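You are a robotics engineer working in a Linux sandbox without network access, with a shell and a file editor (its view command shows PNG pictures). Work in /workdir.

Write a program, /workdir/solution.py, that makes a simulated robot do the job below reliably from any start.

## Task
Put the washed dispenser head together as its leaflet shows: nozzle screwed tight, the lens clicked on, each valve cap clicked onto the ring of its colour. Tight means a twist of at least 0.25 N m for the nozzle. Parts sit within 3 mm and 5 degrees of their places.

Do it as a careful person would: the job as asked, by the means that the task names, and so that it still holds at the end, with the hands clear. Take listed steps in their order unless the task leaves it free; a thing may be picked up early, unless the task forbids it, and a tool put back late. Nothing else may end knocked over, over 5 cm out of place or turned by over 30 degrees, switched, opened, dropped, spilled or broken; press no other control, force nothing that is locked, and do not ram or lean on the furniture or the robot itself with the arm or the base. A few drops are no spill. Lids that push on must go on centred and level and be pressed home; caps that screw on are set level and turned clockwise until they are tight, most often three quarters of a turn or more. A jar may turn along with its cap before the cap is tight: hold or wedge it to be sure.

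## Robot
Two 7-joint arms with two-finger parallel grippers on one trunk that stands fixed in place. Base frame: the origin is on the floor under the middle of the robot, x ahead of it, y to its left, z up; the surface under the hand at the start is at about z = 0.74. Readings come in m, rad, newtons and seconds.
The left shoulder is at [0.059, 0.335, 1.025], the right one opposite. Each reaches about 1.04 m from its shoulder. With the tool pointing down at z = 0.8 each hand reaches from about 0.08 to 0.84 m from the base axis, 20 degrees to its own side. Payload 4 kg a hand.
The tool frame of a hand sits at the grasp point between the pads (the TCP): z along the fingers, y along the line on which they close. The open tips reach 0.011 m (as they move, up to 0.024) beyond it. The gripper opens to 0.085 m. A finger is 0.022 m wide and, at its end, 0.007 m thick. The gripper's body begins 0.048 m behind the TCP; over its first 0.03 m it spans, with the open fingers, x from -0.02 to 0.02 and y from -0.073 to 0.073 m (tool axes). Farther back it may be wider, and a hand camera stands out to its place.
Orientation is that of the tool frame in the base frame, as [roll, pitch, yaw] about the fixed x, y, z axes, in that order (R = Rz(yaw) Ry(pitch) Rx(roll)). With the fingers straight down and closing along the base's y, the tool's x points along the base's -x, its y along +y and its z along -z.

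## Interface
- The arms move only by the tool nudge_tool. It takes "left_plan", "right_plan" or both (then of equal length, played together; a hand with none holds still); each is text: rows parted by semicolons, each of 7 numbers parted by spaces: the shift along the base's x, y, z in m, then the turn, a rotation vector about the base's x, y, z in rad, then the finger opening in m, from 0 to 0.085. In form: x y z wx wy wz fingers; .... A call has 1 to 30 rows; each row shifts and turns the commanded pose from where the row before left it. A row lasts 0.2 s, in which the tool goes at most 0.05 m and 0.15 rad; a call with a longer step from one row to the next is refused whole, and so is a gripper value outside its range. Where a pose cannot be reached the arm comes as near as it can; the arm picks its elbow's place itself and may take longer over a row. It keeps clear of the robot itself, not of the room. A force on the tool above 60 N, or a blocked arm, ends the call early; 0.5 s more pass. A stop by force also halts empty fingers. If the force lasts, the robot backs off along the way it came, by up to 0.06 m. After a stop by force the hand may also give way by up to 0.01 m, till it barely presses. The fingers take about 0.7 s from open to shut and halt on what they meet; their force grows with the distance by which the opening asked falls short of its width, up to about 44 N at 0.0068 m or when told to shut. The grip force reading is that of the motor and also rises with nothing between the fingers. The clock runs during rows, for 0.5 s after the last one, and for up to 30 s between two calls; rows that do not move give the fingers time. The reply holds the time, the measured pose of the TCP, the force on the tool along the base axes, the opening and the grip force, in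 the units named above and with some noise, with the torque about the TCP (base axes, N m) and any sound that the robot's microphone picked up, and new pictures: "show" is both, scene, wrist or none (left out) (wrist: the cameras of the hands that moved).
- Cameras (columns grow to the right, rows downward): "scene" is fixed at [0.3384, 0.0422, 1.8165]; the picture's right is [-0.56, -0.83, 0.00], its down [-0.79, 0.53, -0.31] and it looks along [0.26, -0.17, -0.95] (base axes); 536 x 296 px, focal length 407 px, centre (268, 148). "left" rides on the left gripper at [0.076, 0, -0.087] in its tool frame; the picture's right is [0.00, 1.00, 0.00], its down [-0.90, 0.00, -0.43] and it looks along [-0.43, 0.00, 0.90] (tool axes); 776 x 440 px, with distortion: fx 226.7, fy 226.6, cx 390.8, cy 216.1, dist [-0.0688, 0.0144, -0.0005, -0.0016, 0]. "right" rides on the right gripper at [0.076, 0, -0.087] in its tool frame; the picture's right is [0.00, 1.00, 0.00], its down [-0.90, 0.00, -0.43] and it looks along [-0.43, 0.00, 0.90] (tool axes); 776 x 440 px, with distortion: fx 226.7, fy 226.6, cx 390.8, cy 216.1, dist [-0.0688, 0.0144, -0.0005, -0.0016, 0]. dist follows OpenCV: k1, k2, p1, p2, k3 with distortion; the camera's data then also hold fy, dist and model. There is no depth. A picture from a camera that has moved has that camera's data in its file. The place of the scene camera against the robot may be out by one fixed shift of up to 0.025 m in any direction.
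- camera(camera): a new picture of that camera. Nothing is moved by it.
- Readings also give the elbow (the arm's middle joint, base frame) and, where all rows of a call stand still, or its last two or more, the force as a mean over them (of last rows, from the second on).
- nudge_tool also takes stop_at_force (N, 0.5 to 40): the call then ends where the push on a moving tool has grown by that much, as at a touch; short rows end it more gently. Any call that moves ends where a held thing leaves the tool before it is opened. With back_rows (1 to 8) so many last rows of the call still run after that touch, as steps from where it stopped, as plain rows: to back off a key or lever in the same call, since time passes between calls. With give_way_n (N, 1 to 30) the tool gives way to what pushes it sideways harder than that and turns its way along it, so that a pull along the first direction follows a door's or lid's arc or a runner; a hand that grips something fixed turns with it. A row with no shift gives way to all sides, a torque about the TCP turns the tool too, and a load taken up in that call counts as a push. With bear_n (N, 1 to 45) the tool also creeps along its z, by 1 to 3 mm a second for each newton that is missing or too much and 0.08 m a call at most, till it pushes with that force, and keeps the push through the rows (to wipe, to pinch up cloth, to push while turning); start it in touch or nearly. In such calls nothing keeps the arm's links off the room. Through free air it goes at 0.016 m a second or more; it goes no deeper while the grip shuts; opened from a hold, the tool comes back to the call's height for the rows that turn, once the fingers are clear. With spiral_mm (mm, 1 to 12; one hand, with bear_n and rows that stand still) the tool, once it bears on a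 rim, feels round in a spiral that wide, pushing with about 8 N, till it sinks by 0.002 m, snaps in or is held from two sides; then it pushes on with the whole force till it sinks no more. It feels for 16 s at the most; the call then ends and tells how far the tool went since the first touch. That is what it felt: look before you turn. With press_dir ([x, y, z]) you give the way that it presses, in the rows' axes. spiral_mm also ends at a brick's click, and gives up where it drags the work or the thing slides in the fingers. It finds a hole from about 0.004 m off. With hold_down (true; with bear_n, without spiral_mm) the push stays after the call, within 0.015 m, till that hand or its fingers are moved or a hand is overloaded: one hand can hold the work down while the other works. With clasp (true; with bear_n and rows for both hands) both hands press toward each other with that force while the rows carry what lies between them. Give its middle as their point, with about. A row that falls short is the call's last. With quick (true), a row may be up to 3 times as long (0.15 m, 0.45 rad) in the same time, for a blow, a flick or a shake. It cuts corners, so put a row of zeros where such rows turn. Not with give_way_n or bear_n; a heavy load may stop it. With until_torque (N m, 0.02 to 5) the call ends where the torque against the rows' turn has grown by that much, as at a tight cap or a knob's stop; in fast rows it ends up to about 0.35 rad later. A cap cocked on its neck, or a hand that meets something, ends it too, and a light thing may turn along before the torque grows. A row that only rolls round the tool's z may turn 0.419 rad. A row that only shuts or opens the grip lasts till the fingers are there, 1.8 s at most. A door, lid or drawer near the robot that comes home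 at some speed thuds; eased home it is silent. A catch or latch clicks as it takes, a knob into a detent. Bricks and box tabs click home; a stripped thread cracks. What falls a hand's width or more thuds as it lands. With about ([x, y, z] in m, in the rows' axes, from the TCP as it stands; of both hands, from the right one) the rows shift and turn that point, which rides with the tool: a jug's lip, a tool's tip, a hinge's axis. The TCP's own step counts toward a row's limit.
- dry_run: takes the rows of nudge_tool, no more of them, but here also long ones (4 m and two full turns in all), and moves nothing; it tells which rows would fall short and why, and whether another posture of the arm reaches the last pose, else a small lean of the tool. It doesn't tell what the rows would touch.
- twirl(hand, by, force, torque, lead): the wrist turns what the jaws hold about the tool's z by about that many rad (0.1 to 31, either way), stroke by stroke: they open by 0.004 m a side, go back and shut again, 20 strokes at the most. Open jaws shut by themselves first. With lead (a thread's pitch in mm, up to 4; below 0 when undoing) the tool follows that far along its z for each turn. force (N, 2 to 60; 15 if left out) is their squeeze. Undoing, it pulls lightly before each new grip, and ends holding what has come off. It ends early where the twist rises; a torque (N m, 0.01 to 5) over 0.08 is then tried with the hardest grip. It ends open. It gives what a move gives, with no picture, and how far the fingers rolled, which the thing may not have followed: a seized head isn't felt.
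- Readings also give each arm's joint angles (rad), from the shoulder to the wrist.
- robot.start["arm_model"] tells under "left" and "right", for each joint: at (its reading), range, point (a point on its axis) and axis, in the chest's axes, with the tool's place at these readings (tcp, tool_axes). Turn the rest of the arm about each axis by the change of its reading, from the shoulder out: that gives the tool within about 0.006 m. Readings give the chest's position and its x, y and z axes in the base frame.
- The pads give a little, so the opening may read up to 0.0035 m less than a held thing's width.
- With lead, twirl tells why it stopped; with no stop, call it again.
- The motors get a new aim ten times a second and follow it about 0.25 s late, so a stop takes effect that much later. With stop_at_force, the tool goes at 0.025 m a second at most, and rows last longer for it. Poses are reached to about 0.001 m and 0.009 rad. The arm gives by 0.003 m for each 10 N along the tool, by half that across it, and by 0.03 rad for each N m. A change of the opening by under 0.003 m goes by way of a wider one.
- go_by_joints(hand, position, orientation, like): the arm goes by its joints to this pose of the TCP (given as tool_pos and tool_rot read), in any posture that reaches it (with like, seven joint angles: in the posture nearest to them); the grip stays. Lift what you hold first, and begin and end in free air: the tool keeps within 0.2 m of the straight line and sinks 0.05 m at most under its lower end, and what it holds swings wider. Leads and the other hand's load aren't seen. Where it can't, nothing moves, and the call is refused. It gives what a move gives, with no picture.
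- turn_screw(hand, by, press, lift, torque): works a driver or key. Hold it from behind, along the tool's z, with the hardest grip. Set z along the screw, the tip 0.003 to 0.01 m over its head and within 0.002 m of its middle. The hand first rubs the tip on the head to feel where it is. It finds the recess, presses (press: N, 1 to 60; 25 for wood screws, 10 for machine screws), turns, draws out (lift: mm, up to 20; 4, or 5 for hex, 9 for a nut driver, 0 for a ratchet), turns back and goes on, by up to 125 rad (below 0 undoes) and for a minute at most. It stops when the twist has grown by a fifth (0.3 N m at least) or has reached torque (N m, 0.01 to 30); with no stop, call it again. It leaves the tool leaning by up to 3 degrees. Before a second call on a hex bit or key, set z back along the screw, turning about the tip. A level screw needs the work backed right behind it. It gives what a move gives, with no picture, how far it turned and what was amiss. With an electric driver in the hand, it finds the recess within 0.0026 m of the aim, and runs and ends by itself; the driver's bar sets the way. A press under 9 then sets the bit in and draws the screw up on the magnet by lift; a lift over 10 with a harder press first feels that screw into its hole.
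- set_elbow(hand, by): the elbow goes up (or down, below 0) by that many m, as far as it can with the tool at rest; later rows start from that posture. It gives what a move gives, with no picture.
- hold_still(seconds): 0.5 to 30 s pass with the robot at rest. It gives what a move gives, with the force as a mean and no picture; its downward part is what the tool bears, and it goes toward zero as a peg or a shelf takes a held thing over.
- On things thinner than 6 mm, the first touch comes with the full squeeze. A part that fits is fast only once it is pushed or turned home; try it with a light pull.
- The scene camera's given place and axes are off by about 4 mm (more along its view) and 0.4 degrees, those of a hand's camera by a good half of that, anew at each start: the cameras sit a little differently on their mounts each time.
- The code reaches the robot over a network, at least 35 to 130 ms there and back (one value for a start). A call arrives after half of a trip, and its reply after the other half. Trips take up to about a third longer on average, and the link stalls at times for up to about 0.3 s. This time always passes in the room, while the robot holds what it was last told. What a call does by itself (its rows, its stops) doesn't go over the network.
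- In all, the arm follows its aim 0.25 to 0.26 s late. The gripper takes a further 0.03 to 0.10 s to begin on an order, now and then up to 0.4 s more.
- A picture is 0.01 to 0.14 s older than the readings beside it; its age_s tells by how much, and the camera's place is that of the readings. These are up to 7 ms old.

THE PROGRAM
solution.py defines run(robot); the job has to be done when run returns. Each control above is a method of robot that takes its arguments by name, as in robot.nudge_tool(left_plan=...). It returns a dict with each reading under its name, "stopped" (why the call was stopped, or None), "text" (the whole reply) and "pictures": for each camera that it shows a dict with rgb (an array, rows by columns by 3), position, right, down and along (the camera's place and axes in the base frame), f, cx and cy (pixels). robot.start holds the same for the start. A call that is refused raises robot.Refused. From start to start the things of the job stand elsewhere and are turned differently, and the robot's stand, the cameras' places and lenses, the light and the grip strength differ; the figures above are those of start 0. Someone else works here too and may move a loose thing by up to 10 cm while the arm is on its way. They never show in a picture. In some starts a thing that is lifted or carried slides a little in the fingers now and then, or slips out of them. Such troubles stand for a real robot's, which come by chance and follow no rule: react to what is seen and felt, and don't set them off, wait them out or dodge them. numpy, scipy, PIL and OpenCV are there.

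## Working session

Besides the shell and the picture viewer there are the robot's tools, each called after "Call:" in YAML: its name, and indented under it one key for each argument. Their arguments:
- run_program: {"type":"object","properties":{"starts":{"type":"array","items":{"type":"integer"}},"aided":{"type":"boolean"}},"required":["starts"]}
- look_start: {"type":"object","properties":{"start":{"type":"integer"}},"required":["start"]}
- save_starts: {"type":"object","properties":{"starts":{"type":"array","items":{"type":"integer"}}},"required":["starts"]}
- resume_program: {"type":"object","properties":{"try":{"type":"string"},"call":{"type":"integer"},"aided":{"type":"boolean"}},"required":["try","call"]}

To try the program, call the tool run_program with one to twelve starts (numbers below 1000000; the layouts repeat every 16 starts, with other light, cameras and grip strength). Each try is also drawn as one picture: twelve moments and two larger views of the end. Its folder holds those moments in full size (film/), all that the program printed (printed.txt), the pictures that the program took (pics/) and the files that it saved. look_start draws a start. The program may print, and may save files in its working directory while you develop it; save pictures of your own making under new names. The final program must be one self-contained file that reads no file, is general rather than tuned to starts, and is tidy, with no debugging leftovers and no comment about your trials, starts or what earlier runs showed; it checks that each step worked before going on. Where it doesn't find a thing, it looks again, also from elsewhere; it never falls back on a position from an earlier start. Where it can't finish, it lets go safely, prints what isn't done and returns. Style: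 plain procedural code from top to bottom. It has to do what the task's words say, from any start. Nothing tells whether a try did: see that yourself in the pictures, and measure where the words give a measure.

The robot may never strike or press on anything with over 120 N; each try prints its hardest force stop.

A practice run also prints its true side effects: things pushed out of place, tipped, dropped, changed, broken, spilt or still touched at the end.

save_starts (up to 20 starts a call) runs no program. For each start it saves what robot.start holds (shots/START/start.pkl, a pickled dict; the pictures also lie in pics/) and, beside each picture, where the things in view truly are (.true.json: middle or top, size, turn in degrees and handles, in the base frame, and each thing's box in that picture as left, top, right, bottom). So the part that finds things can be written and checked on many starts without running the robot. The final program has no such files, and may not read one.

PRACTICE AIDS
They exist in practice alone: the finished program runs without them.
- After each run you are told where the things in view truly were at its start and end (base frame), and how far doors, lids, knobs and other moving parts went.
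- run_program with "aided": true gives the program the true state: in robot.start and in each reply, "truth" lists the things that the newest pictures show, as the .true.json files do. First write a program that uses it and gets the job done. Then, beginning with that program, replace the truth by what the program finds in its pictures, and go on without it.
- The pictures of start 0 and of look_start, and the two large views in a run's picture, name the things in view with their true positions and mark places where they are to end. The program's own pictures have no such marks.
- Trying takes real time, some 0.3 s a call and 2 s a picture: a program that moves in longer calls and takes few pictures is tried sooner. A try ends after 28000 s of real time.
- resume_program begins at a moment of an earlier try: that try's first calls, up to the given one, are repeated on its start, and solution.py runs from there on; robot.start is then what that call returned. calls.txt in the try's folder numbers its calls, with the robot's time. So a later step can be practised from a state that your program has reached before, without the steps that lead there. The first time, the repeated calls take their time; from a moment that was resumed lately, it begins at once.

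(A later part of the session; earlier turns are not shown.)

View /workdir/v/a.png

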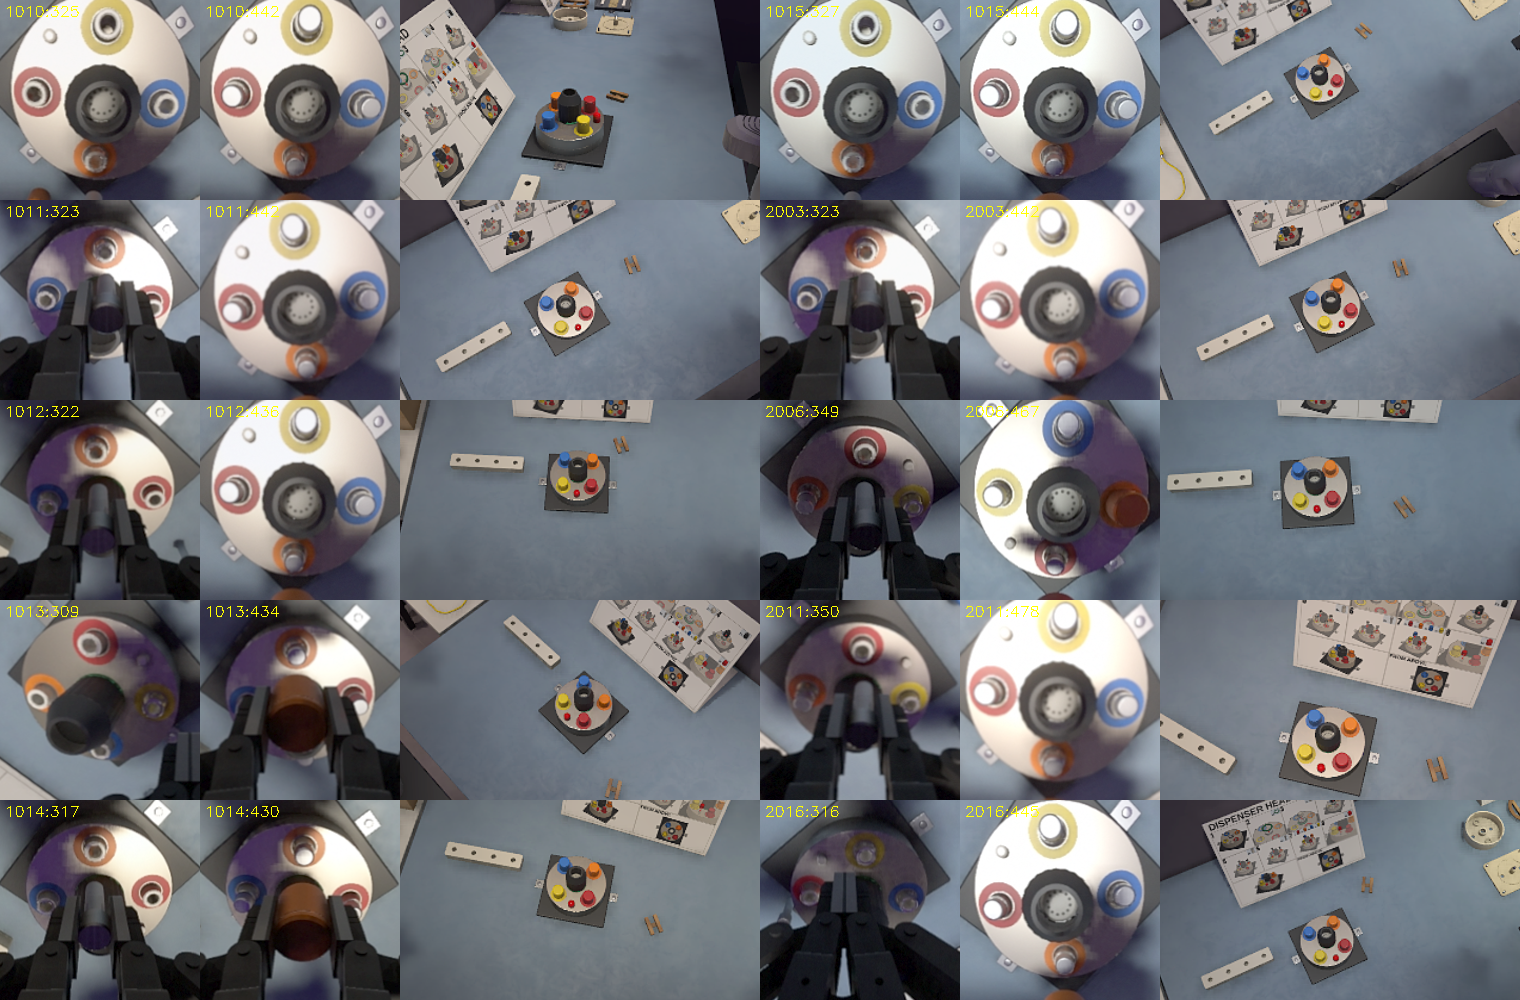

